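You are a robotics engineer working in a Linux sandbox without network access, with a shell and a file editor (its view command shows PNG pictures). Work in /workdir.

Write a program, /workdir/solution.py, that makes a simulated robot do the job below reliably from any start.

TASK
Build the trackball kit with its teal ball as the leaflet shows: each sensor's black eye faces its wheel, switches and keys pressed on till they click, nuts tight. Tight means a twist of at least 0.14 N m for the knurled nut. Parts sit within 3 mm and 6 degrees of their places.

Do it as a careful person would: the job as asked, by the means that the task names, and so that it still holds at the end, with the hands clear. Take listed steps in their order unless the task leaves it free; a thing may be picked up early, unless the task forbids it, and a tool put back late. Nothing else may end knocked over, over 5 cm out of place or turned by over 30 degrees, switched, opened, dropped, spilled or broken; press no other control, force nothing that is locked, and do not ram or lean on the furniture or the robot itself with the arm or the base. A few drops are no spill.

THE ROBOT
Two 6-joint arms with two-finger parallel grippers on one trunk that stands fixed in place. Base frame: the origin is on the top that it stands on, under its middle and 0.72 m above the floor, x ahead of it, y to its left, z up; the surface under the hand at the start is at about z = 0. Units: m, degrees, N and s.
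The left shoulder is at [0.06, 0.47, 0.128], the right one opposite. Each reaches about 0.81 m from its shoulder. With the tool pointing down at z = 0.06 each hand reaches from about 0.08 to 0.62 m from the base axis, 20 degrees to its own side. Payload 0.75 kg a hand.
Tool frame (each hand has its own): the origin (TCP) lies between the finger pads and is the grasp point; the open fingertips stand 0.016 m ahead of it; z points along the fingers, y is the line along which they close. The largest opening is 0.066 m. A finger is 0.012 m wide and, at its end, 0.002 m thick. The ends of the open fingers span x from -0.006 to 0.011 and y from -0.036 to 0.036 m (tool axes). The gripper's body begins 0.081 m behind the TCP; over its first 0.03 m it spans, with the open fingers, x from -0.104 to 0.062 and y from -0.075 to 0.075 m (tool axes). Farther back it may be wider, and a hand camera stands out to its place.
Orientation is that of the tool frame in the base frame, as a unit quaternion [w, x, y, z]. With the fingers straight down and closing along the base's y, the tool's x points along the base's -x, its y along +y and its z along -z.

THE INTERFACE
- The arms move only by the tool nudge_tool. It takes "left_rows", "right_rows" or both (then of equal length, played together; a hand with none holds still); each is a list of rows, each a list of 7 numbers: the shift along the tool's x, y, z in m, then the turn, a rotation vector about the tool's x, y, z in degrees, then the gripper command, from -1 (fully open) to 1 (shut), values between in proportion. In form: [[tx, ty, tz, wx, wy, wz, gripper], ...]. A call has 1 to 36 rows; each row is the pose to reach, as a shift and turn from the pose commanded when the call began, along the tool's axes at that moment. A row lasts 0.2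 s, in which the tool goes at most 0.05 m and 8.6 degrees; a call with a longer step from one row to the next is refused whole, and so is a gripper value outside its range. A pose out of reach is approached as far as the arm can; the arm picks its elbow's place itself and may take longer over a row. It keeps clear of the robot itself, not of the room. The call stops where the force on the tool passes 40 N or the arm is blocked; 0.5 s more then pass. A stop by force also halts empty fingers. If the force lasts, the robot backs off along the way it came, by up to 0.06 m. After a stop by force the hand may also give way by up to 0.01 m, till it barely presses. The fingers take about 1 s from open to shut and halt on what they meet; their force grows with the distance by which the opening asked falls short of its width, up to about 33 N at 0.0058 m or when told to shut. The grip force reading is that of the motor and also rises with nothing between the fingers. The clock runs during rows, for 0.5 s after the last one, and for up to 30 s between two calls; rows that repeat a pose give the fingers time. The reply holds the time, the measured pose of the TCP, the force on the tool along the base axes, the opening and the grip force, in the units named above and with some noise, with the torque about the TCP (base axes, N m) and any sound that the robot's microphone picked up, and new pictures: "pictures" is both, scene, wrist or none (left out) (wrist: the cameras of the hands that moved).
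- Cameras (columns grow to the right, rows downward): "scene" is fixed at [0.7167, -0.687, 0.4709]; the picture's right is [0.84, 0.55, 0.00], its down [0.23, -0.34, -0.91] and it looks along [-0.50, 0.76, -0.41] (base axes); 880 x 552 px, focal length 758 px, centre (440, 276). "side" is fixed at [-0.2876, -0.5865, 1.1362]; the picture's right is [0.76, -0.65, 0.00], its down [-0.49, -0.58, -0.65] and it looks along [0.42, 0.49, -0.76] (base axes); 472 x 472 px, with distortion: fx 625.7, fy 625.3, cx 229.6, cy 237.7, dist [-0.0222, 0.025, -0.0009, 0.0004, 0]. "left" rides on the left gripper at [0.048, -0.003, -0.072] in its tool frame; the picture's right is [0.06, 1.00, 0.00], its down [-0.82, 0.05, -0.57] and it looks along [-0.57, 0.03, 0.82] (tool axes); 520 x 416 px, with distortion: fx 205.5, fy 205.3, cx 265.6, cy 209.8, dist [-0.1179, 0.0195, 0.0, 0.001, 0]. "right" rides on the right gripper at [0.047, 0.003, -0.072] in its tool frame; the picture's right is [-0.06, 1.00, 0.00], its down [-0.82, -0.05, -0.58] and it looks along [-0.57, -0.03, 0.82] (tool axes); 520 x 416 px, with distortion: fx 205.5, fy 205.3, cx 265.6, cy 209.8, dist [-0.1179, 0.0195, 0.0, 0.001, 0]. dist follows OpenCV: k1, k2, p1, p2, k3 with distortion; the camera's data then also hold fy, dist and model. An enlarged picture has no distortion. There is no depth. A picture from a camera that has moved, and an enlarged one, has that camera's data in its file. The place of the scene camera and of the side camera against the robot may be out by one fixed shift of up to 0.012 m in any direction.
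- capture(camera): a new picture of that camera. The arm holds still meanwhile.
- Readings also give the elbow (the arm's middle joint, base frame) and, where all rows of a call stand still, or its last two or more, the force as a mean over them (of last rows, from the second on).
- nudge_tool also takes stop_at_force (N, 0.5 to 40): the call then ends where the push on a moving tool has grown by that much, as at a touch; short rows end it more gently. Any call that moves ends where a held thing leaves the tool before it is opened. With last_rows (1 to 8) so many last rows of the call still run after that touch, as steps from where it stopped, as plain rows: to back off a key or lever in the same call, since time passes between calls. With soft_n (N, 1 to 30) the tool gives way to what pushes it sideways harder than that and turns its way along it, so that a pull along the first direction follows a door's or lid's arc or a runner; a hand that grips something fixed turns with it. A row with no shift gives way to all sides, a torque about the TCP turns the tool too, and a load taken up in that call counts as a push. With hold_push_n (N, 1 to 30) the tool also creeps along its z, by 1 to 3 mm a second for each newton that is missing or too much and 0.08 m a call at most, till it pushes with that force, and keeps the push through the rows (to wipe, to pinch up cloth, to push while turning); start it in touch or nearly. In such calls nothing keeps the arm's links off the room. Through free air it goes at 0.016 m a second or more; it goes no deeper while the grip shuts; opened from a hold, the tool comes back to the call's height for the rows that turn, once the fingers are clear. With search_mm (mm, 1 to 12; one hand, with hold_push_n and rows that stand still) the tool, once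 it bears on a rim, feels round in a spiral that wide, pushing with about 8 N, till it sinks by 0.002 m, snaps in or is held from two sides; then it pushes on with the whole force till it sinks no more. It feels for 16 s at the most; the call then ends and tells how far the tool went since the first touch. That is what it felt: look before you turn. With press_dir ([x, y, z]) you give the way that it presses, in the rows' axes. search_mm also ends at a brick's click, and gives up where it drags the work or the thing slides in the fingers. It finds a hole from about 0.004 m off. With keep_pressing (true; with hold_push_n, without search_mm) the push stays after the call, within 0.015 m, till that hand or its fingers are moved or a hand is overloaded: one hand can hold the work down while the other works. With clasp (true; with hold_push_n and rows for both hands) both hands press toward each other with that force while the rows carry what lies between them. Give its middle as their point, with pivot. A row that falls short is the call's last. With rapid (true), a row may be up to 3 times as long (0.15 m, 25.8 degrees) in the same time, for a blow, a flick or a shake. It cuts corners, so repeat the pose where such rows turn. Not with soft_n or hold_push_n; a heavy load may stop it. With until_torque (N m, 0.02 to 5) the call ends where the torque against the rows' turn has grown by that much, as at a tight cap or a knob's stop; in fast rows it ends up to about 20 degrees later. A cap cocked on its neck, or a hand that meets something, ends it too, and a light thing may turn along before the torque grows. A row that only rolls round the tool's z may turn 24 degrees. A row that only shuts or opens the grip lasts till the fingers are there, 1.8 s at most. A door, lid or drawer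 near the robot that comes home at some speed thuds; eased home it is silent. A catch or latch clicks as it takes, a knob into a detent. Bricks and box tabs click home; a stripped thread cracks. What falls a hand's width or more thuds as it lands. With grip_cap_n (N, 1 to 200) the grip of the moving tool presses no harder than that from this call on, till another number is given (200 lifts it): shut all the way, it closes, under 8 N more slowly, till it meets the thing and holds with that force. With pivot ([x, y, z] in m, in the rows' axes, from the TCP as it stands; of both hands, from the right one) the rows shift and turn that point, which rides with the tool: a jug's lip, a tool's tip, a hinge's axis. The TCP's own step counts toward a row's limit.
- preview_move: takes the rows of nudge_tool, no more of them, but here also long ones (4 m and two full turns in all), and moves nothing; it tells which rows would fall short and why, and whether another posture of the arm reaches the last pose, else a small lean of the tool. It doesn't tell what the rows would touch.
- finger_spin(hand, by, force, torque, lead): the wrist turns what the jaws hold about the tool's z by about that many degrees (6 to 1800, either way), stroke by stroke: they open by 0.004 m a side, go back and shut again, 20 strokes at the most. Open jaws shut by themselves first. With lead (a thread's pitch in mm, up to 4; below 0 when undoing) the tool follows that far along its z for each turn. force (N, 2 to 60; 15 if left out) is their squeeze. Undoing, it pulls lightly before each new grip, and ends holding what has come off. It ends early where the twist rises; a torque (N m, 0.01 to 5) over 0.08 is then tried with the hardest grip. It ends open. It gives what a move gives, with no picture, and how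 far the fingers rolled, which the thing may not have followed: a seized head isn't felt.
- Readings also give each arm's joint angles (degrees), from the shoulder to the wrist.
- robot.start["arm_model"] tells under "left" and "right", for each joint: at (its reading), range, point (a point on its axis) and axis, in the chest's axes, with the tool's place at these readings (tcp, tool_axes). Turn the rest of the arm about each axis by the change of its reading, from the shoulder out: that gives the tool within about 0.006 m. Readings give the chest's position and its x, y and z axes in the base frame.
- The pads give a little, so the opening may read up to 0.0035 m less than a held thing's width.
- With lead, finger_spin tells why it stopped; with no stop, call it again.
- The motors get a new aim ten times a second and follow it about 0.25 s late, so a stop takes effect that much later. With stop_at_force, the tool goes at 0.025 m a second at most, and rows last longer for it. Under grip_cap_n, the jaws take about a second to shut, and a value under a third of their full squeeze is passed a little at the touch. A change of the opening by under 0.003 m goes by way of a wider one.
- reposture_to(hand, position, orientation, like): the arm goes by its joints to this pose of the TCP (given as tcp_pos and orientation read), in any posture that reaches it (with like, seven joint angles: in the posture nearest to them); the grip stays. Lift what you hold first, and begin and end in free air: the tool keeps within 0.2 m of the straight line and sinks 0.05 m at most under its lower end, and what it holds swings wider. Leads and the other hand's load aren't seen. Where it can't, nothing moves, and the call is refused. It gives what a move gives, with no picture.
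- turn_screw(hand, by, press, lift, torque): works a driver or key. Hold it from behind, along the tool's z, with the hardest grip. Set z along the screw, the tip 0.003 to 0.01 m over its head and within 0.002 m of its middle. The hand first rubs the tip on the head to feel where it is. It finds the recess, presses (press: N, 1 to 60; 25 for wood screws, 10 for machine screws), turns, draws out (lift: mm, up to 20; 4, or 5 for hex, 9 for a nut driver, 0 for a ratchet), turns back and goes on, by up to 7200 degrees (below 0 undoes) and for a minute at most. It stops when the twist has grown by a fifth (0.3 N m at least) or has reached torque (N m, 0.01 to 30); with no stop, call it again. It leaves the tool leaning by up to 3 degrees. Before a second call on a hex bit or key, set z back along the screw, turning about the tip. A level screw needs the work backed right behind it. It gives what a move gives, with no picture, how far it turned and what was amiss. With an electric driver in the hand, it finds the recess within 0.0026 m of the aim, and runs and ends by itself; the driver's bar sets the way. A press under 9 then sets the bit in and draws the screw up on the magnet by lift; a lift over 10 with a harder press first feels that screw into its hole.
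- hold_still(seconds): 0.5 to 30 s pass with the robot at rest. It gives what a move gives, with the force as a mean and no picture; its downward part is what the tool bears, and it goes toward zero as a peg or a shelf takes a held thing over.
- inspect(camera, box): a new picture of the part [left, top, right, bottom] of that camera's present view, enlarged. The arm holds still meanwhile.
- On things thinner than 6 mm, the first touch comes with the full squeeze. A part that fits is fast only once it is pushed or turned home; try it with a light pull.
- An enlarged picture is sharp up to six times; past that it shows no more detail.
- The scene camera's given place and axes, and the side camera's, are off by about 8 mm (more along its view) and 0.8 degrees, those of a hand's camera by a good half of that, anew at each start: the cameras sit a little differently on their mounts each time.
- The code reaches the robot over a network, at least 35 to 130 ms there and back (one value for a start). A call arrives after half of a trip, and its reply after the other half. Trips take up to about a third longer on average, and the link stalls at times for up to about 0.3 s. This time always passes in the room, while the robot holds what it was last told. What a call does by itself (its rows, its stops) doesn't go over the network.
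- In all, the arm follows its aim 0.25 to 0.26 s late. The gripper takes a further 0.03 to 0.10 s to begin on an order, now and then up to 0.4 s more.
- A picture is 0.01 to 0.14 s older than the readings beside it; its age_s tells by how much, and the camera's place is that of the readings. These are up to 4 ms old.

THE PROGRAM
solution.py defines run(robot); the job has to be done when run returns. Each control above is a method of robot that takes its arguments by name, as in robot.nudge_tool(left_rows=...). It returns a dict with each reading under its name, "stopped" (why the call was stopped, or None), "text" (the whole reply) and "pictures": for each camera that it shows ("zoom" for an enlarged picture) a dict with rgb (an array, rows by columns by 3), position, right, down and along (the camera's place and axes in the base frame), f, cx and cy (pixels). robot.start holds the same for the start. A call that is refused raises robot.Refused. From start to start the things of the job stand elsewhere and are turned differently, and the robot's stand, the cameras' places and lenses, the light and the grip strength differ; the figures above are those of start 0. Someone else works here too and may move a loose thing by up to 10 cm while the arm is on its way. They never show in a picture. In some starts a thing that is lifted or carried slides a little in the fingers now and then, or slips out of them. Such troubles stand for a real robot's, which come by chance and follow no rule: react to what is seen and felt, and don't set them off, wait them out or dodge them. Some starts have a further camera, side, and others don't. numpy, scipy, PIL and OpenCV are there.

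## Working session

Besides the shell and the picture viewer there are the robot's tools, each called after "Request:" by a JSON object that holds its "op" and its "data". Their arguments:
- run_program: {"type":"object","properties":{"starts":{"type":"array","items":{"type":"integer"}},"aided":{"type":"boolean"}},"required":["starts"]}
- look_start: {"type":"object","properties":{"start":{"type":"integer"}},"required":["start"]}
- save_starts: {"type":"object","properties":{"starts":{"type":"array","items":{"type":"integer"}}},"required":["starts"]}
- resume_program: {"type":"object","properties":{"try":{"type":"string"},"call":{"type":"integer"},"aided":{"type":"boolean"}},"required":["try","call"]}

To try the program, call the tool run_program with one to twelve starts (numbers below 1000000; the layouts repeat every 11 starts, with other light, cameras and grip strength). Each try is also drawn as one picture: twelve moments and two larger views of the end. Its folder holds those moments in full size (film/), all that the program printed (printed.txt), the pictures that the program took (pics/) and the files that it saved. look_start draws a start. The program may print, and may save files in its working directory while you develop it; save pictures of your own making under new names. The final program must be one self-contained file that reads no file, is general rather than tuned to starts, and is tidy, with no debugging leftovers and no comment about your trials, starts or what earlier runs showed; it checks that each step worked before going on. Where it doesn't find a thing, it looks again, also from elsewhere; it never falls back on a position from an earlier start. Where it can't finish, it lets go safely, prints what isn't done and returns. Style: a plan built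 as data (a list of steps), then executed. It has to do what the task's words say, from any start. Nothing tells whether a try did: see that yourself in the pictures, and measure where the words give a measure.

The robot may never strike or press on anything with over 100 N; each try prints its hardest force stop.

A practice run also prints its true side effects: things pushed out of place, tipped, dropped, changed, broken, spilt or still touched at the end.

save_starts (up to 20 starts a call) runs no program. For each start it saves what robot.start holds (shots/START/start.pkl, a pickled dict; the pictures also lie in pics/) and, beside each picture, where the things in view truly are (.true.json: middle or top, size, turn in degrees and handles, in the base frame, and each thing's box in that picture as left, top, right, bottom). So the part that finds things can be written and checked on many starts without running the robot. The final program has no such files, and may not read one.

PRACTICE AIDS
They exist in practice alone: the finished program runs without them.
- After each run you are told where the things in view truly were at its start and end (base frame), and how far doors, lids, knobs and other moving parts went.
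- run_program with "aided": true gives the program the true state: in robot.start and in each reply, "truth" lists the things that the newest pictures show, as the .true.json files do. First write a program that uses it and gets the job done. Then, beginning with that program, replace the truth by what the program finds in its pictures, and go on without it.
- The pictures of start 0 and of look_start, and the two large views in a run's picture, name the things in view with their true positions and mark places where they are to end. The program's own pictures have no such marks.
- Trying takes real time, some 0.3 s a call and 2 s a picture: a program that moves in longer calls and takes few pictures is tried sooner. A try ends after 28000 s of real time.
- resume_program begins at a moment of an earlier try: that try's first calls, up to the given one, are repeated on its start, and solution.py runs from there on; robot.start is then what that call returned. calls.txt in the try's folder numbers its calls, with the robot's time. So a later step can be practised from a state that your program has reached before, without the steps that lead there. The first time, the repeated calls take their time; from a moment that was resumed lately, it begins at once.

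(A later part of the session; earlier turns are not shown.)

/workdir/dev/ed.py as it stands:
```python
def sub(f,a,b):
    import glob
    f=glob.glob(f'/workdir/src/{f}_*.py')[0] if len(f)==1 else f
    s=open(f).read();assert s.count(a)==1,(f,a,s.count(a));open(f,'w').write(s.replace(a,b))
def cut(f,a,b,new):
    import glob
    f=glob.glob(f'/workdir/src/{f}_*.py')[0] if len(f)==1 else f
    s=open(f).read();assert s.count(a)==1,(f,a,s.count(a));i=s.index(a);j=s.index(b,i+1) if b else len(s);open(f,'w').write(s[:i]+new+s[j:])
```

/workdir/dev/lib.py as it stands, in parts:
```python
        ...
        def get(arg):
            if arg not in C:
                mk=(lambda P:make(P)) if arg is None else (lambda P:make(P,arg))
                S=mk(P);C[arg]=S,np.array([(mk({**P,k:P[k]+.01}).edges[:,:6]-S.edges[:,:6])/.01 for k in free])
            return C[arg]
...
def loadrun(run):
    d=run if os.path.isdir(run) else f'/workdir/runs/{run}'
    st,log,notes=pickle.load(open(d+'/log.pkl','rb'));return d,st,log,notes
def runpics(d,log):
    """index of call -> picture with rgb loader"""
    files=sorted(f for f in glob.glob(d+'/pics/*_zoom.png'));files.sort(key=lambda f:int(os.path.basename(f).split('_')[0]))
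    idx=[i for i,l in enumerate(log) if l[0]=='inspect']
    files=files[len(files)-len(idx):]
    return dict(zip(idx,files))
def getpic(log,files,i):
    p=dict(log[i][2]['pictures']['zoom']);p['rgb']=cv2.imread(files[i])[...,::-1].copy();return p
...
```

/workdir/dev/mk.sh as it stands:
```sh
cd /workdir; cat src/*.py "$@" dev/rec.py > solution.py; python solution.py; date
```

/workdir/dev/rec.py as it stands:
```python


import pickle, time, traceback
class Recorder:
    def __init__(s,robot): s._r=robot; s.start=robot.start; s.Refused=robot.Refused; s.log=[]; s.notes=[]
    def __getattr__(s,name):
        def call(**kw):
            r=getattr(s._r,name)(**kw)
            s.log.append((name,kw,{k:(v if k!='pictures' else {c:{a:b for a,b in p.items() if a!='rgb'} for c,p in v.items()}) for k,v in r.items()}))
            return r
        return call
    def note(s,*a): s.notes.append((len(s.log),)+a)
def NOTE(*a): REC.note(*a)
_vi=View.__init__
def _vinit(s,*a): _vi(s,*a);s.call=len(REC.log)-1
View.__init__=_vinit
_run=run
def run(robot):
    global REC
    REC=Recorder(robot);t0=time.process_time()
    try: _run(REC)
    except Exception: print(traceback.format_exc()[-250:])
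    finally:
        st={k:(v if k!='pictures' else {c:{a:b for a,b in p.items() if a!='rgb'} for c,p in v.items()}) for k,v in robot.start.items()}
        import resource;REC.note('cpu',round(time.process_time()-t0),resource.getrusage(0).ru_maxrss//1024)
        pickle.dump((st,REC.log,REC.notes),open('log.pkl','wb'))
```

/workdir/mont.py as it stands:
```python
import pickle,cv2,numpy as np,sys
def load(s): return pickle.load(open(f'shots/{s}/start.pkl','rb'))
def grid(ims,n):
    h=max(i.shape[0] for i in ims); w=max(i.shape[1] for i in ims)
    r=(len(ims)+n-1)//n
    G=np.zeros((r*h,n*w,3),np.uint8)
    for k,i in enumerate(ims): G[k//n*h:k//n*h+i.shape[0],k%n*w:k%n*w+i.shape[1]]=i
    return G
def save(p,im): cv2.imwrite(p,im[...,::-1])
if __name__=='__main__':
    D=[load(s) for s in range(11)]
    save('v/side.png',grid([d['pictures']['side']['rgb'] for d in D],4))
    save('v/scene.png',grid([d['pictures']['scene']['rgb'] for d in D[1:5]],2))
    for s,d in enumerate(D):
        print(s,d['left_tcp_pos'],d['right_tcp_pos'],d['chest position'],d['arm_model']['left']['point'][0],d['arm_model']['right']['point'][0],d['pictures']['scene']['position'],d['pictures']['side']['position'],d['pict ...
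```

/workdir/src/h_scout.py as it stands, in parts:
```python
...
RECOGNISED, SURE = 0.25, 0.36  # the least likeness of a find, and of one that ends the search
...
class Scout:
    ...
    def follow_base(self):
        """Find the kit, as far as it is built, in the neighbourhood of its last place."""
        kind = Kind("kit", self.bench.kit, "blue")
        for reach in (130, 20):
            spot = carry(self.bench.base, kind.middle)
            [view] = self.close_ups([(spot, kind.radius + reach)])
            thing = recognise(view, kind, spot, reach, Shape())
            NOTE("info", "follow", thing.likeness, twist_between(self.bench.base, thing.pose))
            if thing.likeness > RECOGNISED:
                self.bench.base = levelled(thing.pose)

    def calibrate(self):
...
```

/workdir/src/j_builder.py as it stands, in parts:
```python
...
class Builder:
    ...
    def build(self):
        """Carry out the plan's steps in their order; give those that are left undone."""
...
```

Request:
{"op": "run_program", "data": {"starts": [264,265,266,267,268,269,270,271,272,273,274]}}

```text
start 264: the program ran to its end; ended at 133 s after 83 calls; force stops 0; side effects: none; picture: runs/029_start264/film.png
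truly, at the start (base frame, m): trackball base middle [0.285, 0.037, 0.036], turned -89.0 degrees; slotted roller middle [0.225, 0.332, 0.032], turned -93.0 degrees; slotted roller middle [0.265, 0.33, 0.032], turned -93.0 degrees; idler roller middle [0.305, 0.336, 0.032], turned -93.0 degrees; wheel sensor middle [0.267, -0.078, 0.015], turned -75.0 degrees; wheel sensor middle [0.157, 0.335, 0.015], turned 139.0 degrees; top plate middle [0.398, 0.288, 0.008], turned -90.0 degrees; thumb wheel ring middle [0.489, 0.485, 0.005], turned 52.0 degrees; resin ball middle [0.352, -0.102, 0.026], turned -174.0 degrees; switch board middle [0.353, -0.278, 0.007], turned -15.0 degrees; wrist rest middle [0.075, -0.152, 0.012], turned 176.0 degrees; knurled nut middle [0.147, 0.266, 0.008], turned -159.0 degrees; knurled nut middle [0.481, 0.348, 0.008], turned -83.0 degrees; key switch middle [0.244, -0.217, 0.011], turned -164.0 degrees; key switch middle [0.288, 0.147, 0.011], turned 128.0 degrees; key cap middle [0.344, 0.186, 0.008], turned -106.0 degrees
truly, at the end (base frame, m): trackball base middle [0.285, 0.037, 0.036], turned -89.0 degrees; slotted roller middle [0.225, 0.332, 0.032], turned -93.0 degrees; slotted roller middle [0.265, 0.33, 0.032], turned -93.0 degrees; idler roller middle [0.305, 0.336, 0.032], turned -93.0 degrees; wheel sensor middle [0.267, -0.078, 0.015], turned -75.0 degrees; wheel sensor middle [0.157, 0.335, 0.015], turned 139.0 degrees; top plate middle [0.398, 0.288, 0.008], turned -90.0 degrees; thumb wheel ring middle [0.489, 0.485, 0.005], turned 52.0 degrees; resin ball middle [0.352, -0.102, 0.026], turned -174.0 degrees; switch board middle [0.353, -0.278, 0.007], turned -15.0 degrees; wrist rest middle [0.075, -0.152,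 0.012], turned 176.0 degrees; knurled nut middle [0.147, 0.266, 0.008], turned -159.0 degrees; knurled nut middle [0.481, 0.348, 0.008], turned -83.0 degrees; key switch middle [0.244, -0.217, 0.011], turned -164.0 degrees; key switch middle [0.288, 0.147, 0.011], turned 128.0 degrees; key cap middle [0.344, 0.186, 0.008], turned -106.0 degrees
^^^^^^^
  File "solution.py", line 1250, in take_stock
    self.bench.loose += [thing] * (thing.likeness > RECOGNISED)
                        ~~~~~~~~^~~~~~~~~~~~~~~~~~~~~~~~~~~~~~~
TypeError: can't multiply sequence by non-int of type 'numpy.bool'

start 265: the program ran to its end; ended at 139 s after 83 calls; force stops 0; side effects: none; picture: runs/029_start265/film.png
truly, at the start (base frame, m): trackball base middle [0.305, 0.0, 0.036], turned -90.0 degrees; slotted roller middle [0.237, 0.209, 0.032], turned -90.0 degrees; slotted roller middle [0.277, 0.209, 0.032], turned -90.0 degrees; idler roller middle [0.317, 0.218, 0.032], turned -90.0 degrees; wheel sensor middle [0.485, 0.217, 0.015], turned 40.0 degrees; wheel sensor middle [0.304, -0.205, 0.015], turned -85.0 degrees; top plate middle [0.495, 0.228, 0.008], turned 165.0 degrees; thumb wheel ring middle [0.438, 0.382, 0.005], turned 137.0 degrees; resin ball middle [0.406, -0.171, 0.033], turned -77.0 degrees; switch board middle [0.058, -0.144, 0.007], turned 117.0 degrees; wrist rest middle [0.4, -0.361, 0.012], turned 120.0 degrees; knurled nut middle [0.093, -0.034, 0.008], turned -136.0 degrees; knurled nut middle [0.129, 0.234, 0.008], turned 99.0 degrees; key switch middle [0.368, 0.16, 0.011], turned 178.0 degrees; key switch middle [0.281, -0.135, 0.011], turned -155.0 degrees; key cap middle [0.146, 0.007, 0.008], turned -122.0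 degrees
truly, at the end (base frame, m): trackball base middle [0.305, 0.0, 0.036], turned -90.0 degrees; slotted roller middle [0.237, 0.209, 0.032], turned -90.0 degrees; slotted roller middle [0.277, 0.209, 0.032], turned -90.0 degrees; idler roller middle [0.317, 0.218, 0.032], turned -90.0 degrees; wheel sensor middle [0.485, 0.217, 0.015], turned 40.0 degrees; wheel sensor middle [0.304, -0.205, 0.015], turned -85.0 degrees; top plate middle [0.495, 0.228, 0.008], turned 165.0 degrees; thumb wheel ring middle [0.438, 0.382, 0.005], turned 137.0 degrees; resin ball middle [0.406, -0.171, 0.033], turned -77.0 degrees; switch board middle [0.058, -0.144, 0.007], turned 117.0 degrees; wrist rest middle [0.4, -0.361, 0.012], turned 120.0 degrees; knurled nut middle [0.093, -0.034, 0.008], turned -136.0 degrees; knurled nut middle [0.129, 0.234, 0.008], turned 99.0 degrees; key switch middle [0.368, 0.16, 0.011], turned 178.0 degrees; key switch middle [0.281, -0.135, 0.011], turned -155.0 degrees; key cap middle [0.146, 0.007, 0.008], turned -122.0 degrees
^^^^^^^
  File "solution.py", line 1250, in take_stock
    self.bench.loose += [thing] * (thing.likeness > RECOGNISED)
                        ~~~~~~~~^~~~~~~~~~~~~~~~~~~~~~~~~~~~~~~
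TypeError: can't multiply sequence by non-int of type 'numpy.bool'

start 266: the program ran to its end; ended at 136 s after 82 calls; force stops 0; side effects: none; picture: runs/029_start266/film.png
truly, at the start (base frame, m): trackball base middle [0.295, -0.009, 0.036], turned -93.0 degrees; slotted roller middle [0.237, 0.235, 0.032], turned -83.0 degrees; slotted roller middle [0.276, 0.24, 0.032], turned -83.0 degrees; idler roller middle [0.315, 0.255, 0.032], turned -83.0 degrees; wheel sensor middle [0.32, 0.342, 0.015], turned 125.0 degrees; wheel sensor middle [0.182, 0.286, 0.015], turned 93.0 degrees; top plate middle [0.417, 0.164, 0.008], turned -86.0 degrees; thumb wheel ring middle [0.417, 0.353, 0.005], turned 33.0 degrees; resin ball middle [0.268, -0.189, 0.026], turned -94.0 degrees; switch board middle [0.126, -0.032, 0.007], turned -60.0 degrees; wrist rest middle [0.348, -0.181, 0.012], turned -83.0 degrees; knurled nut middle [0.124, 0.14, 0.008], turned 26.0 degrees; knurled nut middle [0.113, 0.085, 0.008], turned -105.0 degrees; key switch middle [0.241, -0.123, 0.011], turned 108.0 degrees; key switch middle [0.316, -0.295, 0.011], turned 102.0 degrees; key cap middle [0.493, -0.267, 0.008], turned 46.0 degrees
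truly, at the end (base frame, m): trackball base middle [0.295, -0.009, 0.036], turned -93.0 degrees; slotted roller middle [0.237, 0.235, 0.032], turned -83.0 degrees; slotted roller middle [0.276, 0.24, 0.032], turned -83.0 degrees; idler roller middle [0.315, 0.255, 0.032], turned -83.0 degrees; wheel sensor middle [0.32, 0.342, 0.015], turned 125.0 degrees; wheel sensor middle [0.182, 0.286, 0.015], turned 93.0 degrees; top plate middle [0.417, 0.164, 0.008], turned -86.0 degrees; thumb wheel ring middle [0.417, 0.353, 0.005], turned 33.0 degrees; resin ball middle [0.268, -0.189, 0.026], turned -94.0 degrees; switch board middle [0.126, -0.032, 0.007], turned -60.0 degrees; wrist rest middle [0.348, -0.181, 0.012], turned -83.0 degrees; knurled nut middle [0.124, 0.14, 0.008], turned 26.0 degrees; knurled nut middle [0.113, 0.085, 0.008], turned -105.0 degrees; key switch middle [0.241, -0.123, 0.011], turned 108.0 degrees; key switch middle [0.316, -0.295, 0.011], turned 102.0 degrees; key cap middle [0.493, -0.267, 0.008], turned 46.0 degrees
^^^^^^^
  File "solution.py", line 1250, in take_stock
    self.bench.loose += [thing] * (thing.likeness > RECOGNISED)
                        ~~~~~~~~^~~~~~~~~~~~~~~~~~~~~~~~~~~~~~~
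TypeError: can't multiply sequence by non-int of type 'numpy.bool'

start 267: the program ran to its end; ended at 134 s after 80 calls; force stops 0; side effects: none; picture: runs/029_start267/film.png
truly, at the start (base frame, m): trackball base middle [0.283, -0.001, 0.036], turned -91.0 degrees; slotted roller middle [0.179, 0.233, 0.032], turned -81.0 degrees; slotted roller middle [0.218, 0.239, 0.032], turned -81.0 degrees; idler roller middle [0.256, 0.255, 0.032], turned -81.0 degrees; wheel sensor middle [0.295, -0.173, 0.015], turned 130.0 degrees; wheel sensor middle [0.374, 0.123, 0.025], turned 170.0 degrees; top plate middle [0.362, 0.18, 0.008], turned -90.0 degrees; thumb wheel ring middle [0.503, 0.271, 0.005], turned -142.0 degrees; resin ball middle [0.201, -0.17, 0.026], turned 60.0 degrees; switch board middle [0.046, -0.113, 0.007], turned 165.0 degrees; wrist rest middle [0.079, -0.258, 0.012], turned 154.0 degrees; knurled nut middle [0.396, 0.286, 0.008], turned 68.0 degrees; knurled nut middle [0.109, 0.103, 0.008], turned 0.0 degrees; key switch middle [0.407, 0.079, 0.011], turned -24.0 degrees; key switch middle [0.292, -0.119, 0.011], turned -35.0 degrees; key cap middle [0.39, -0.249, 0.008], turned 21.0 degrees
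truly, at the end (base frame, m): trackball base middle [0.283, -0.001, 0.036], turned -91.0 degrees; slotted roller middle [0.179, 0.233, 0.032], turned -81.0 degrees; slotted roller middle [0.218, 0.239, 0.032], turned -81.0 degrees; idler roller middle [0.256, 0.255, 0.032], turned -81.0 degrees; wheel sensor middle [0.295, -0.173, 0.015], turned 130.0 degrees; wheel sensor middle [0.374, 0.123, 0.025], turned 170.0 degrees; top plate middle [0.362, 0.18, 0.008], turned -90.0 degrees; thumb wheel ring middle [0.503, 0.271, 0.005], turned -142.0 degrees; resin ball middle [0.201, -0.17, 0.026], turned 60.0 degrees; switch board middle [0.046, -0.113, 0.007], turned 165.0 degrees; wrist rest middle [0.079, -0.258, 0.012], turned 154.0 degrees; knurled nut middle [0.396, 0.286, 0.008], turned 68.0 degrees; knurled nut middle [0.109, 0.103, 0.008], turned 0.0 degrees; key switch middle [0.407, 0.079, 0.011], turned -24.0 degrees; key switch middle [0.292, -0.119, 0.011], turned -35.0 degrees; key cap middle [0.39, -0.249, 0.008], turned 21.0 degrees
^^^^^^^
  File "solution.py", line 1250, in take_stock
    self.bench.loose += [thing] * (thing.likeness > RECOGNISED)
                        ~~~~~~~~^~~~~~~~~~~~~~~~~~~~~~~~~~~~~~~
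TypeError: can't multiply sequence by non-int of type 'numpy.bool'

start 268: the program ran to its end; ended at 133 s after 83 calls; force stops 0; side effects: none; picture: runs/029_start268/film.png
truly, at the start (base frame, m): trackball base middle [0.311, 0.08, 0.036], turned -90.0 degrees; slotted roller middle [0.234, 0.286, 0.032], turned -93.0 degrees; slotted roller middle [0.274, 0.284, 0.032], turned -93.0 degrees; idler roller middle [0.314, 0.292, 0.032], turned -93.0 degrees; wheel sensor middle [0.217, -0.032, 0.015], turned -172.0 degrees; wheel sensor middle [0.42, 0.368, 0.025], turned -24.0 degrees; top plate middle [0.44, 0.297, 0.008], turned -95.0 degrees; thumb wheel ring middle [0.288, 0.383, 0.005], turned 177.0 degrees; resin ball middle [0.332, -0.103, 0.026], turned 12.0 degrees; switch board middle [0.118, 0.122, 0.007], turned 88.0 degrees; wrist rest middle [0.408, -0.241, 0.012], turned -177.0 degrees; knurled nut middle [0.164, 0.21, 0.008], turned 144.0 degrees; knurled nut middle [0.609, 0.363, 0.008], turned 25.0 degrees; key switch middle [0.338, -0.042, 0.011], turned 12.0 degrees; key switch middle [0.439, 0.052, 0.011], turned 165.0 degrees; key cap middle [0.31, -0.17, 0.008], turned 155.0 degrees
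truly, at the end (base frame, m): trackball base middle [0.311, 0.08, 0.036], turned -90.0 degrees; slotted roller middle [0.234, 0.286, 0.032], turned -93.0 degrees; slotted roller middle [0.274, 0.284, 0.032], turned -93.0 degrees; idler roller middle [0.314, 0.292, 0.032], turned -93.0 degrees; wheel sensor middle [0.217, -0.032, 0.015], turned -172.0 degrees; wheel sensor middle [0.42, 0.368, 0.025], turned -24.0 degrees; top plate middle [0.44, 0.297, 0.008], turned -95.0 degrees; thumb wheel ring middle [0.288, 0.383, 0.005], turned 177.0 degrees; resin ball middle [0.332, -0.103, 0.026], turned 12.0 degrees; switch board middle [0.118, 0.122, 0.007], turned 88.0 degrees; wrist rest middle [0.408, -0.241, 0.012], turned -177.0 degrees; knurled nut middle [0.164, 0.21, 0.008], turned 144.0 degrees; knurled nut middle [0.609, 0.363, 0.008], turned 25.0 degrees; key switch middle [0.338, -0.042, 0.011], turned 12.0 degrees; key switch middle [0.439, 0.052, 0.011], turned 165.0 degrees; key cap middle [0.31, -0.17, 0.008], turned 155.0 degrees
^^^^^^^
  File "solution.py", line 1250, in take_stock
    self.bench.loose += [thing] * (thing.likeness > RECOGNISED)
                        ~~~~~~~~^~~~~~~~~~~~~~~~~~~~~~~~~~~~~~~
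TypeError: can't multiply sequence by non-int of type 'numpy.bool'

start 269: the program ran to its end; ended at 138 s after 82 calls; force stops 0; side effects: none; picture: runs/029_start269/film.png
truly, at the start (base frame, m): trackball base middle [0.295, -0.015, 0.036], turned -90.0 degrees; slotted roller middle [0.244, 0.247, 0.032], turned -91.0 degrees; slotted roller middle [0.284, 0.246, 0.032], turned -91.0 degrees; idler roller middle [0.325, 0.255, 0.032], turned -91.0 degrees; wheel sensor middle [0.13, 0.267, 0.015], turned 73.0 degrees; wheel sensor middle [0.431, 0.013, 0.015], turned 171.0 degrees; top plate middle [0.473, 0.246, 0.008], turned -130.0 degrees; thumb wheel ring middle [0.284, 0.441, 0.005], turned 168.0 degrees; resin ball middle [0.1, -0.144, 0.026], turned -162.0 degrees; switch board middle [0.153, -0.219, 0.007], turned 7.0 degrees; wrist rest middle [0.404, -0.352, 0.012], turned 24.0 degrees; knurled nut middle [0.161, 0.26, 0.008], turned 34.0 degrees; knurled nut middle [0.231, 0.333, 0.008], turned -134.0 degrees; key switch middle [0.452, -0.069, 0.011], turned 55.0 degrees; key switch middle [0.248, 0.106, 0.011], turned 139.0 degrees; key cap middle [0.118, 0.102, 0.008], turned 105.0 degrees
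truly, at the end (base frame, m): trackball base middle [0.295, -0.015, 0.036], turned -90.0 degrees; slotted roller middle [0.244, 0.247, 0.032], turned -91.0 degrees; slotted roller middle [0.284, 0.246, 0.032], turned -91.0 degrees; idler roller middle [0.325, 0.255, 0.032], turned -91.0 degrees; wheel sensor middle [0.13, 0.267, 0.015], turned 73.0 degrees; wheel sensor middle [0.431, 0.013, 0.015], turned 171.0 degrees; top plate middle [0.473, 0.246, 0.008], turned -130.0 degrees; thumb wheel ring middle [0.284, 0.441, 0.005], turned 168.0 degrees; resin ball middle [0.1, -0.144, 0.026], turned -162.0 degrees; switch board middle [0.153, -0.219, 0.007], turned 7.0 degrees; wrist rest middle [0.404, -0.352, 0.012], turned 24.0 degrees; knurled nut middle [0.161, 0.26, 0.008], turned 34.0 degrees; knurled nut middle [0.231, 0.333, 0.008], turned -134.0 degrees; key switch middle [0.452, -0.069, 0.011], turned 55.0 degrees; key switch middle [0.248, 0.106, 0.011], turned 139.0 degrees; key cap middle [0.118, 0.102, 0.008], turned 105.0 degrees
^^^^^^^
  File "solution.py", line 1250, in take_stock
    self.bench.loose += [thing] * (thing.likeness > RECOGNISED)
                        ~~~~~~~~^~~~~~~~~~~~~~~~~~~~~~~~~~~~~~~
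TypeError: can't multiply sequence by non-int of type 'numpy.bool'

start 270: the program ran to its end; ended at 141 s after 82 calls; force stops 0; side effects: none; picture: runs/029_start270/film.png
truly, at the start (base frame, m): trackball base middle [0.305, -0.035, 0.036], turned 1.0 degrees; slotted roller middle [0.246, 0.231, 0.032], turned -78.0 degrees; slotted roller middle [0.285, 0.239, 0.032], turned -78.0 degrees; idler roller middle [0.322, 0.257, 0.032], turned -78.0 degrees; wheel sensor middle [0.412, 0.353, 0.015], turned 27.0 degrees; wheel sensor middle [0.138, 0.087, 0.015], turned -47.0 degrees; top plate middle [0.101, 0.263, 0.008], turned -107.0 degrees; thumb wheel ring middle [0.368, 0.445, 0.005], turned 13.0 degrees; resin ball middle [0.293, -0.249, 0.026], turned 14.0 degrees; switch board middle [0.136, -0.22, 0.007], turned -19.0 degrees; wrist rest middle [0.425, -0.296, 0.012], turned 123.0 degrees; knurled nut middle [0.469, 0.192, 0.008], turned 115.0 degrees; knurled nut middle [0.214, 0.351, 0.008], turned -178.0 degrees; key switch middle [0.058, -0.049, 0.011], turned -59.0 degrees; key switch middle [0.344, -0.192, 0.011], turned -74.0 degrees; key cap middle [0.412, 0.196, 0.008], turned -133.0 degrees
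truly, at the end (base frame, m): trackball base middle [0.305, -0.035, 0.036], turned 1.0 degrees; slotted roller middle [0.246, 0.231, 0.032], turned -78.0 degrees; slotted roller middle [0.285, 0.239, 0.032], turned -78.0 degrees; idler roller middle [0.322, 0.257, 0.032], turned -78.0 degrees; wheel sensor middle [0.412, 0.353, 0.015], turned 27.0 degrees; wheel sensor middle [0.138, 0.087, 0.015], turned -47.0 degrees; top plate middle [0.101, 0.263, 0.008], turned -107.0 degrees; thumb wheel ring middle [0.368, 0.445, 0.005], turned 13.0 degrees; resin ball middle [0.293, -0.249, 0.026], turned 14.0 degrees; switch board middle [0.136, -0.22, 0.007], turned -19.0 degrees; wrist rest middle [0.425, -0.296, 0.012], turned 123.0 degrees; knurled nut middle [0.469, 0.192, 0.008], turned 115.0 degrees; knurled nut middle [0.214, 0.351, 0.008], turned -178.0 degrees; key switch middle [0.058, -0.049, 0.011], turned -59.0 degrees; key switch middle [0.344, -0.192, 0.011], turned -74.0 degrees; key cap middle [0.412, 0.196, 0.008], turned -133.0 degrees
^^^^^^^
  File "solution.py", line 1250, in take_stock
    self.bench.loose += [thing] * (thing.likeness > RECOGNISED)
                        ~~~~~~~~^~~~~~~~~~~~~~~~~~~~~~~~~~~~~~~
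TypeError: can't multiply sequence by non-int of type 'numpy.bool'

start 271: the program ran to its end; ended at 134 s after 83 calls; force stops 0; side effects: none; picture: runs/029_start271/film.png
truly, at the start (base frame, m): trackball base middle [0.331, 0.007, 0.036], turned -88.0 degrees; slotted roller middle [0.171, 0.223, 0.032], turned -54.0 degrees; slotted roller middle [0.203, 0.246, 0.032], turned -54.0 degrees; idler roller middle [0.23, 0.278, 0.032], turned -54.0 degrees; wheel sensor middle [0.255, -0.111, 0.015], turned 117.0 degrees; wheel sensor middle [0.404, 0.153, 0.025], turned 115.0 degrees; top plate middle [0.428, 0.209, 0.008], turned -89.0 degrees; thumb wheel ring middle [0.293, 0.427, 0.005], turned 28.0 degrees; resin ball middle [0.333, -0.139, 0.026], turned 134.0 degrees; switch board middle [0.126, -0.101, 0.007], turned -90.0 degrees; wrist rest middle [0.149, -0.242, 0.012], turned -62.0 degrees; knurled nut middle [0.191, -0.088, 0.008], turned -54.0 degrees; knurled nut middle [0.173, 0.371, 0.008], turned -156.0 degrees; key switch middle [0.179, 0.006, 0.011], turned 28.0 degrees; key switch middle [0.304, -0.222, 0.011], turned 93.0 degrees; key cap middle [0.437, -0.24, 0.008], turned 74.0 degrees
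truly, at the end (base frame, m): trackball base middle [0.331, 0.007, 0.036], turned -88.0 degrees; slotted roller middle [0.171, 0.223, 0.032], turned -54.0 degrees; slotted roller middle [0.203, 0.246, 0.032], turned -54.0 degrees; idler roller middle [0.23, 0.278, 0.032], turned -54.0 degrees; wheel sensor middle [0.255, -0.111, 0.015], turned 117.0 degrees; wheel sensor middle [0.404, 0.153, 0.025], turned 115.0 degrees; top plate middle [0.428, 0.209, 0.008], turned -89.0 degrees; thumb wheel ring middle [0.293, 0.427, 0.005], turned 28.0 degrees; resin ball middle [0.333, -0.139, 0.026], turned 134.0 degrees; switch board middle [0.126, -0.101, 0.007], turned -90.0 degrees; wrist rest middle [0.149, -0.242, 0.012], turned -62.0 degrees; knurled nut middle [0.191, -0.088, 0.008], turned -54.0 degrees; knurled nut middle [0.173, 0.371, 0.008], turned -156.0 degrees; key switch middle [0.179, 0.006, 0.011], turned 28.0 degrees; key switch middle [0.304, -0.222, 0.011], turned 93.0 degrees; key cap middle [0.437, -0.24, 0.008], turned 74.0 degrees
^^^^^^^
  File "solution.py", line 1250, in take_stock
    self.bench.loose += [thing] * (thing.likeness > RECOGNISED)
                        ~~~~~~~~^~~~~~~~~~~~~~~~~~~~~~~~~~~~~~~
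TypeError: can't multiply sequence by non-int of type 'numpy.bool'

start 272: the program ran to its end; ended at 138 s after 84 calls; force stops 0; side effects: none; picture: runs/029_start272/film.png
truly, at the start (base frame, m): trackball base middle [0.305, -0.02, 0.036], turned -87.0 degrees; slotted roller middle [0.209, 0.185, 0.032], turned -76.0 degrees; slotted roller middle [0.248, 0.194, 0.032], turned -76.0 degrees; idler roller middle [0.285, 0.213, 0.032], turned -76.0 degrees; wheel sensor middle [0.436, 0.062, 0.015], turned 124.0 degrees; wheel sensor middle [0.393, 0.323, 0.015], turned -138.0 degrees; top plate middle [0.447, 0.214, 0.008], turned -107.0 degrees; thumb wheel ring middle [0.367, 0.394, 0.005], turned 23.0 degrees; resin ball middle [0.428, -0.17, 0.033], turned -85.0 degrees; switch board middle [0.147, -0.085, 0.007], turned 78.0 degrees; wrist rest middle [0.135, -0.218, 0.012], turned 156.0 degrees; knurled nut middle [0.083, 0.139, 0.008], turned 29.0 degrees; knurled nut middle [0.142, 0.153, 0.008], turned -144.0 degrees; key switch middle [0.406, -0.24, 0.011], turned 127.0 degrees; key switch middle [0.475, -0.052, 0.011], turned -141.0 degrees; key cap middle [0.465, -0.313, 0.008], turned -52.0 degrees
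truly, at the end (base frame, m): trackball base middle [0.305, -0.02, 0.036], turned -87.0 degrees; slotted roller middle [0.209, 0.185, 0.032], turned -76.0 degrees; slotted roller middle [0.248, 0.194, 0.032], turned -76.0 degrees; idler roller middle [0.285, 0.213, 0.032], turned -76.0 degrees; wheel sensor middle [0.436, 0.062, 0.015], turned 124.0 degrees; wheel sensor middle [0.393, 0.323, 0.015], turned -138.0 degrees; top plate middle [0.447, 0.214, 0.008], turned -107.0 degrees; thumb wheel ring middle [0.367, 0.394, 0.005], turned 23.0 degrees; resin ball middle [0.428, -0.17, 0.033], turned -85.0 degrees; switch board middle [0.147, -0.085, 0.007], turned 78.0 degrees; wrist rest middle [0.135, -0.218, 0.012], turned 156.0 degrees; knurled nut middle [0.083, 0.139, 0.008], turned 29.0 degrees; knurled nut middle [0.142, 0.153, 0.008], turned -144.0 degrees; key switch middle [0.406, -0.24, 0.011], turned 127.0 degrees; key switch middle [0.475, -0.052, 0.011], turned -141.0 degrees; key cap middle [0.465, -0.313, 0.008], turned -52.0 degrees
^^^^^^^
  File "solution.py", line 1250, in take_stock
    self.bench.loose += [thing] * (thing.likeness > RECOGNISED)
                        ~~~~~~~~^~~~~~~~~~~~~~~~~~~~~~~~~~~~~~~
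TypeError: can't multiply sequence by non-int of type 'numpy.bool'

start 273: the program ran to its end; ended at 143 s after 84 calls; force stops 0; side effects: none; picture: runs/029_start273/film.png
truly, at the start (base frame, m): trackball base middle [0.355, 0.078, 0.036], turned 176.0 degrees; slotted roller middle [0.217, 0.301, 0.032], turned -90.0 degrees; slotted roller middle [0.257, 0.301, 0.032], turned -90.0 degrees; idler roller middle [0.297, 0.31, 0.032], turned -90.0 degrees; wheel sensor middle [0.178, 0.309, 0.015], turned 102.0 degrees; wheel sensor middle [0.489, 0.365, 0.015], turned 36.0 degrees; top plate middle [0.389, 0.294, 0.008], turned -84.0 degrees; thumb wheel ring middle [0.499, 0.476, 0.005], turned 44.0 degrees; resin ball middle [0.427, -0.137, 0.026], turned 145.0 degrees; switch board middle [0.181, -0.089, 0.007], turned 85.0 degrees; wrist rest middle [0.32, -0.196, 0.012], turned 91.0 degrees; knurled nut middle [0.118, 0.351, 0.008], turned -81.0 degrees; knurled nut middle [0.309, 0.505, 0.008], turned 101.0 degrees; key switch middle [0.139, -0.006, 0.011], turned 129.0 degrees; key switch middle [0.164, 0.146, 0.011], turned 115.0 degrees; key cap middle [0.232, 0.155, 0.008], turned 146.0 degrees
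truly, at the end (base frame, m): trackball base middle [0.355, 0.078, 0.036], turned 176.0 degrees; slotted roller middle [0.217, 0.301, 0.032], turned -90.0 degrees; slotted roller middle [0.257, 0.301, 0.032], turned -90.0 degrees; idler roller middle [0.297, 0.31, 0.032], turned -90.0 degrees; wheel sensor middle [0.178, 0.309, 0.015], turned 102.0 degrees; wheel sensor middle [0.489, 0.365, 0.015], turned 36.0 degrees; top plate middle [0.389, 0.294, 0.008], turned -84.0 degrees; thumb wheel ring middle [0.499, 0.476, 0.005], turned 44.0 degrees; resin ball middle [0.427, -0.137, 0.026], turned 145.0 degrees; switch board middle [0.181, -0.089, 0.007], turned 85.0 degrees; wrist rest middle [0.32, -0.196, 0.012], turned 91.0 degrees; knurled nut middle [0.118, 0.351, 0.008], turned -81.0 degrees; knurled nut middle [0.309, 0.505, 0.008], turned 101.0 degrees; key switch middle [0.139, -0.006, 0.011], turned 129.0 degrees; key switch middle [0.164, 0.146, 0.011], turned 115.0 degrees; key cap middle [0.232, 0.155, 0.008], turned 146.0 degrees
^^^^^^^
  File "solution.py", line 1250, in take_stock
    self.bench.loose += [thing] * (thing.likeness > RECOGNISED)
                        ~~~~~~~~^~~~~~~~~~~~~~~~~~~~~~~~~~~~~~~
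TypeError: can't multiply sequence by non-int of type 'numpy.bool'

start 274: the program ran to its end; ended at 139 s after 84 calls; force stops 0; side effects: none; picture: runs/029_start274/film.png
truly, at the start (base frame, m): trackball base middle [0.311, -0.02, 0.036], turned -90.0 degrees; slotted roller middle [0.192, 0.203, 0.032], turned -87.0 degrees; slotted roller middle [0.232, 0.204, 0.032], turned -87.0 degrees; idler roller middle [0.272, 0.216, 0.032], turned -87.0 degrees; wheel sensor middle [0.326, 0.271, 0.015], turned 20.0 degrees; wheel sensor middle [0.224, 0.371, 0.015], turned 164.0 degrees; top plate middle [0.424, 0.155, 0.008], turned -86.0 degrees; thumb wheel ring middle [0.488, 0.318, 0.005], turned -4.0 degrees; resin ball middle [0.282, -0.154, 0.026], turned -158.0 degrees; switch board middle [0.225, -0.296, 0.007], turned -155.0 degrees; wrist rest middle [0.055, -0.206, 0.012], turned 38.0 degrees; knurled nut middle [0.324, 0.329, 0.008], turned 92.0 degrees; knurled nut middle [0.074, -0.001, 0.008], turned -120.0 degrees; key switch middle [0.176, 0.044, 0.011], turned -90.0 degrees; key switch middle [0.323, 0.093, 0.011], turned 81.0 degrees; key cap middle [0.345, -0.19, 0.008], turned -7.0 degrees
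truly, at the end (base frame, m): trackball base middle [0.311, -0.02, 0.036], turned -90.0 degrees; slotted roller middle [0.192, 0.203, 0.032], turned -87.0 degrees; slotted roller middle [0.232, 0.204, 0.032], turned -87.0 degrees; idler roller middle [0.272, 0.216, 0.032], turned -87.0 degrees; wheel sensor middle [0.326, 0.271, 0.015], turned 20.0 degrees; wheel sensor middle [0.224, 0.371, 0.015], turned 164.0 degrees; top plate middle [0.424, 0.155, 0.008], turned -86.0 degrees; thumb wheel ring middle [0.488, 0.318, 0.005], turned -4.0 degrees; resin ball middle [0.282, -0.154, 0.026], turned -158.0 degrees; switch board middle [0.225, -0.296, 0.007], turned -155.0 degrees; wrist rest middle [0.055, -0.206, 0.012], turned 38.0 degrees; knurled nut middle [0.324, 0.329, 0.008], turned 92.0 degrees; knurled nut middle [0.074, -0.001, 0.008], turned -120.0 degrees; key switch middle [0.176, 0.044, 0.011], turned -90.0 degrees; key switch middle [0.323, 0.093, 0.011], turned 81.0 degrees; key cap middle [0.345, -0.19, 0.008], turned -7.0 degrees
^^^^^^^
  File "solution.py", line 1250, in take_stock
    self.bench.loose += [thing] * (thing.likeness > RECOGNISED)
                        ~~~~~~~~^~~~~~~~~~~~~~~~~~~~~~~~~~~~~~~
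TypeError: can't multiply sequence by non-int of type 'numpy.bool'
```

```bash
cd /workdir/dev; python3 - <<'E'
from ed import *
sub('h','''                self.bench.loose += [thing] * (thing.likeness > RECOGNISED)
''','''                if thing.likeness > RECOGNISED:
                    self.bench.loose.append(thing)
''')
E
grep -n '\] \* (' ../src/*.py; cat > rp.py <<'E'
# runs the present code against a recorded try for as long as the calls keep in step
from lib import *
class End(BaseException): pass
class Tape:
    class Refused(Exception): pass
    def __init__(s,run):
        d,s.start,s.log,_=loadrun(run);s.F=runpics(d,s.log);s.i=0
        for h in('left','right'): s.start['pictures'][h]['rgb']=np.zeros((416,520,3),np.uint8)
    def __getattr__(s,name):
        def call(**kw):
            same=lambda l:l[0]==name and set(l[1])==set(kw) and l[1].get('camera')==kw.get('camera')
            if s.i>=len(s.log): raise End
            if not same(s.log[s.i]):
                if name=='nudge_tool' and s.log[s.i][0]=='inspect':
                    s.extra=s.__dict__.get('extra',0)+1
                    if s.extra>60: raise End
                    return next(l[2] for l in s.log[s.i::-1] if l[0]==name)
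                j=next((j for j in range(s.i,min(s.i+6,len(s.log))) if same(s.log[j])),None)
                if j is None: raise End
                s.i=j
            r=s.log[s.i][2];s.i+=1
            return {**r,'pictures':{'zoom':getpic(s.log,s.F,s.i-1)}} if name=='inspect' else r
        return call
for run in sys.argv[1:]:
    t=Tape(run);B=Builder(t)
    try: B.build()
    except End: pass
    print(run,'calls',t.i,'of',len(t.log),'steps left',len(B.remaining),'loose',len(B.bench.loose))
E
(timeout 550 python3 rp.py 028_start253 2>&1 | tail -5) & (timeout 550 python3 rp.py 028_start262 2>&1 | tail -5); wait
```

```text
../src/c_vision.py:83:    points = edges[:, 0:3] * part + edges[:, 3:6] * (1 - part)
                 ~~~~~~~~~~~^^^^^^^^^
  File "/workdir/src/h_scout.py", line 83, in search
    NOTE("lead", spot, radius, [(t.kind.name, t.likeness, t.pose) for t in found], view.call)
                                                                                   ^^^^^^^^^
AttributeError: 'View' object has no attribute 'call'
                 ~~~~~~~~~~~^^^^^^^^^
  File "/workdir/src/h_scout.py", line 83, in search
    NOTE("lead", spot, radius, [(t.kind.name, t.likeness, t.pose) for t in found], view.call)
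                                                                                   ^^^^^^^^^
AttributeError: 'View' object has no attribute 'call'
```

```bash
cd /workdir/dev; sed -i 's/^class End(BaseException): pass/View.call=0\nclass End(BaseException): pass/' rp.py
(timeout 550 python3 rp.py 028_start253 2>&1 | tail -5) & (timeout 550 python3 rp.py 028_start258 2>&1 | tail -5); wait
```

```text
setback: the sensor is not where it was seen
028_start253 calls 175 of 1100 steps left 16 loose 16
028_start258 calls 1170 of 1170 steps left 0 loose 1
```

```bash
cd /workdir; sh dev/mk.sh
```

```text
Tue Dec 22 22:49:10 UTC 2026
```

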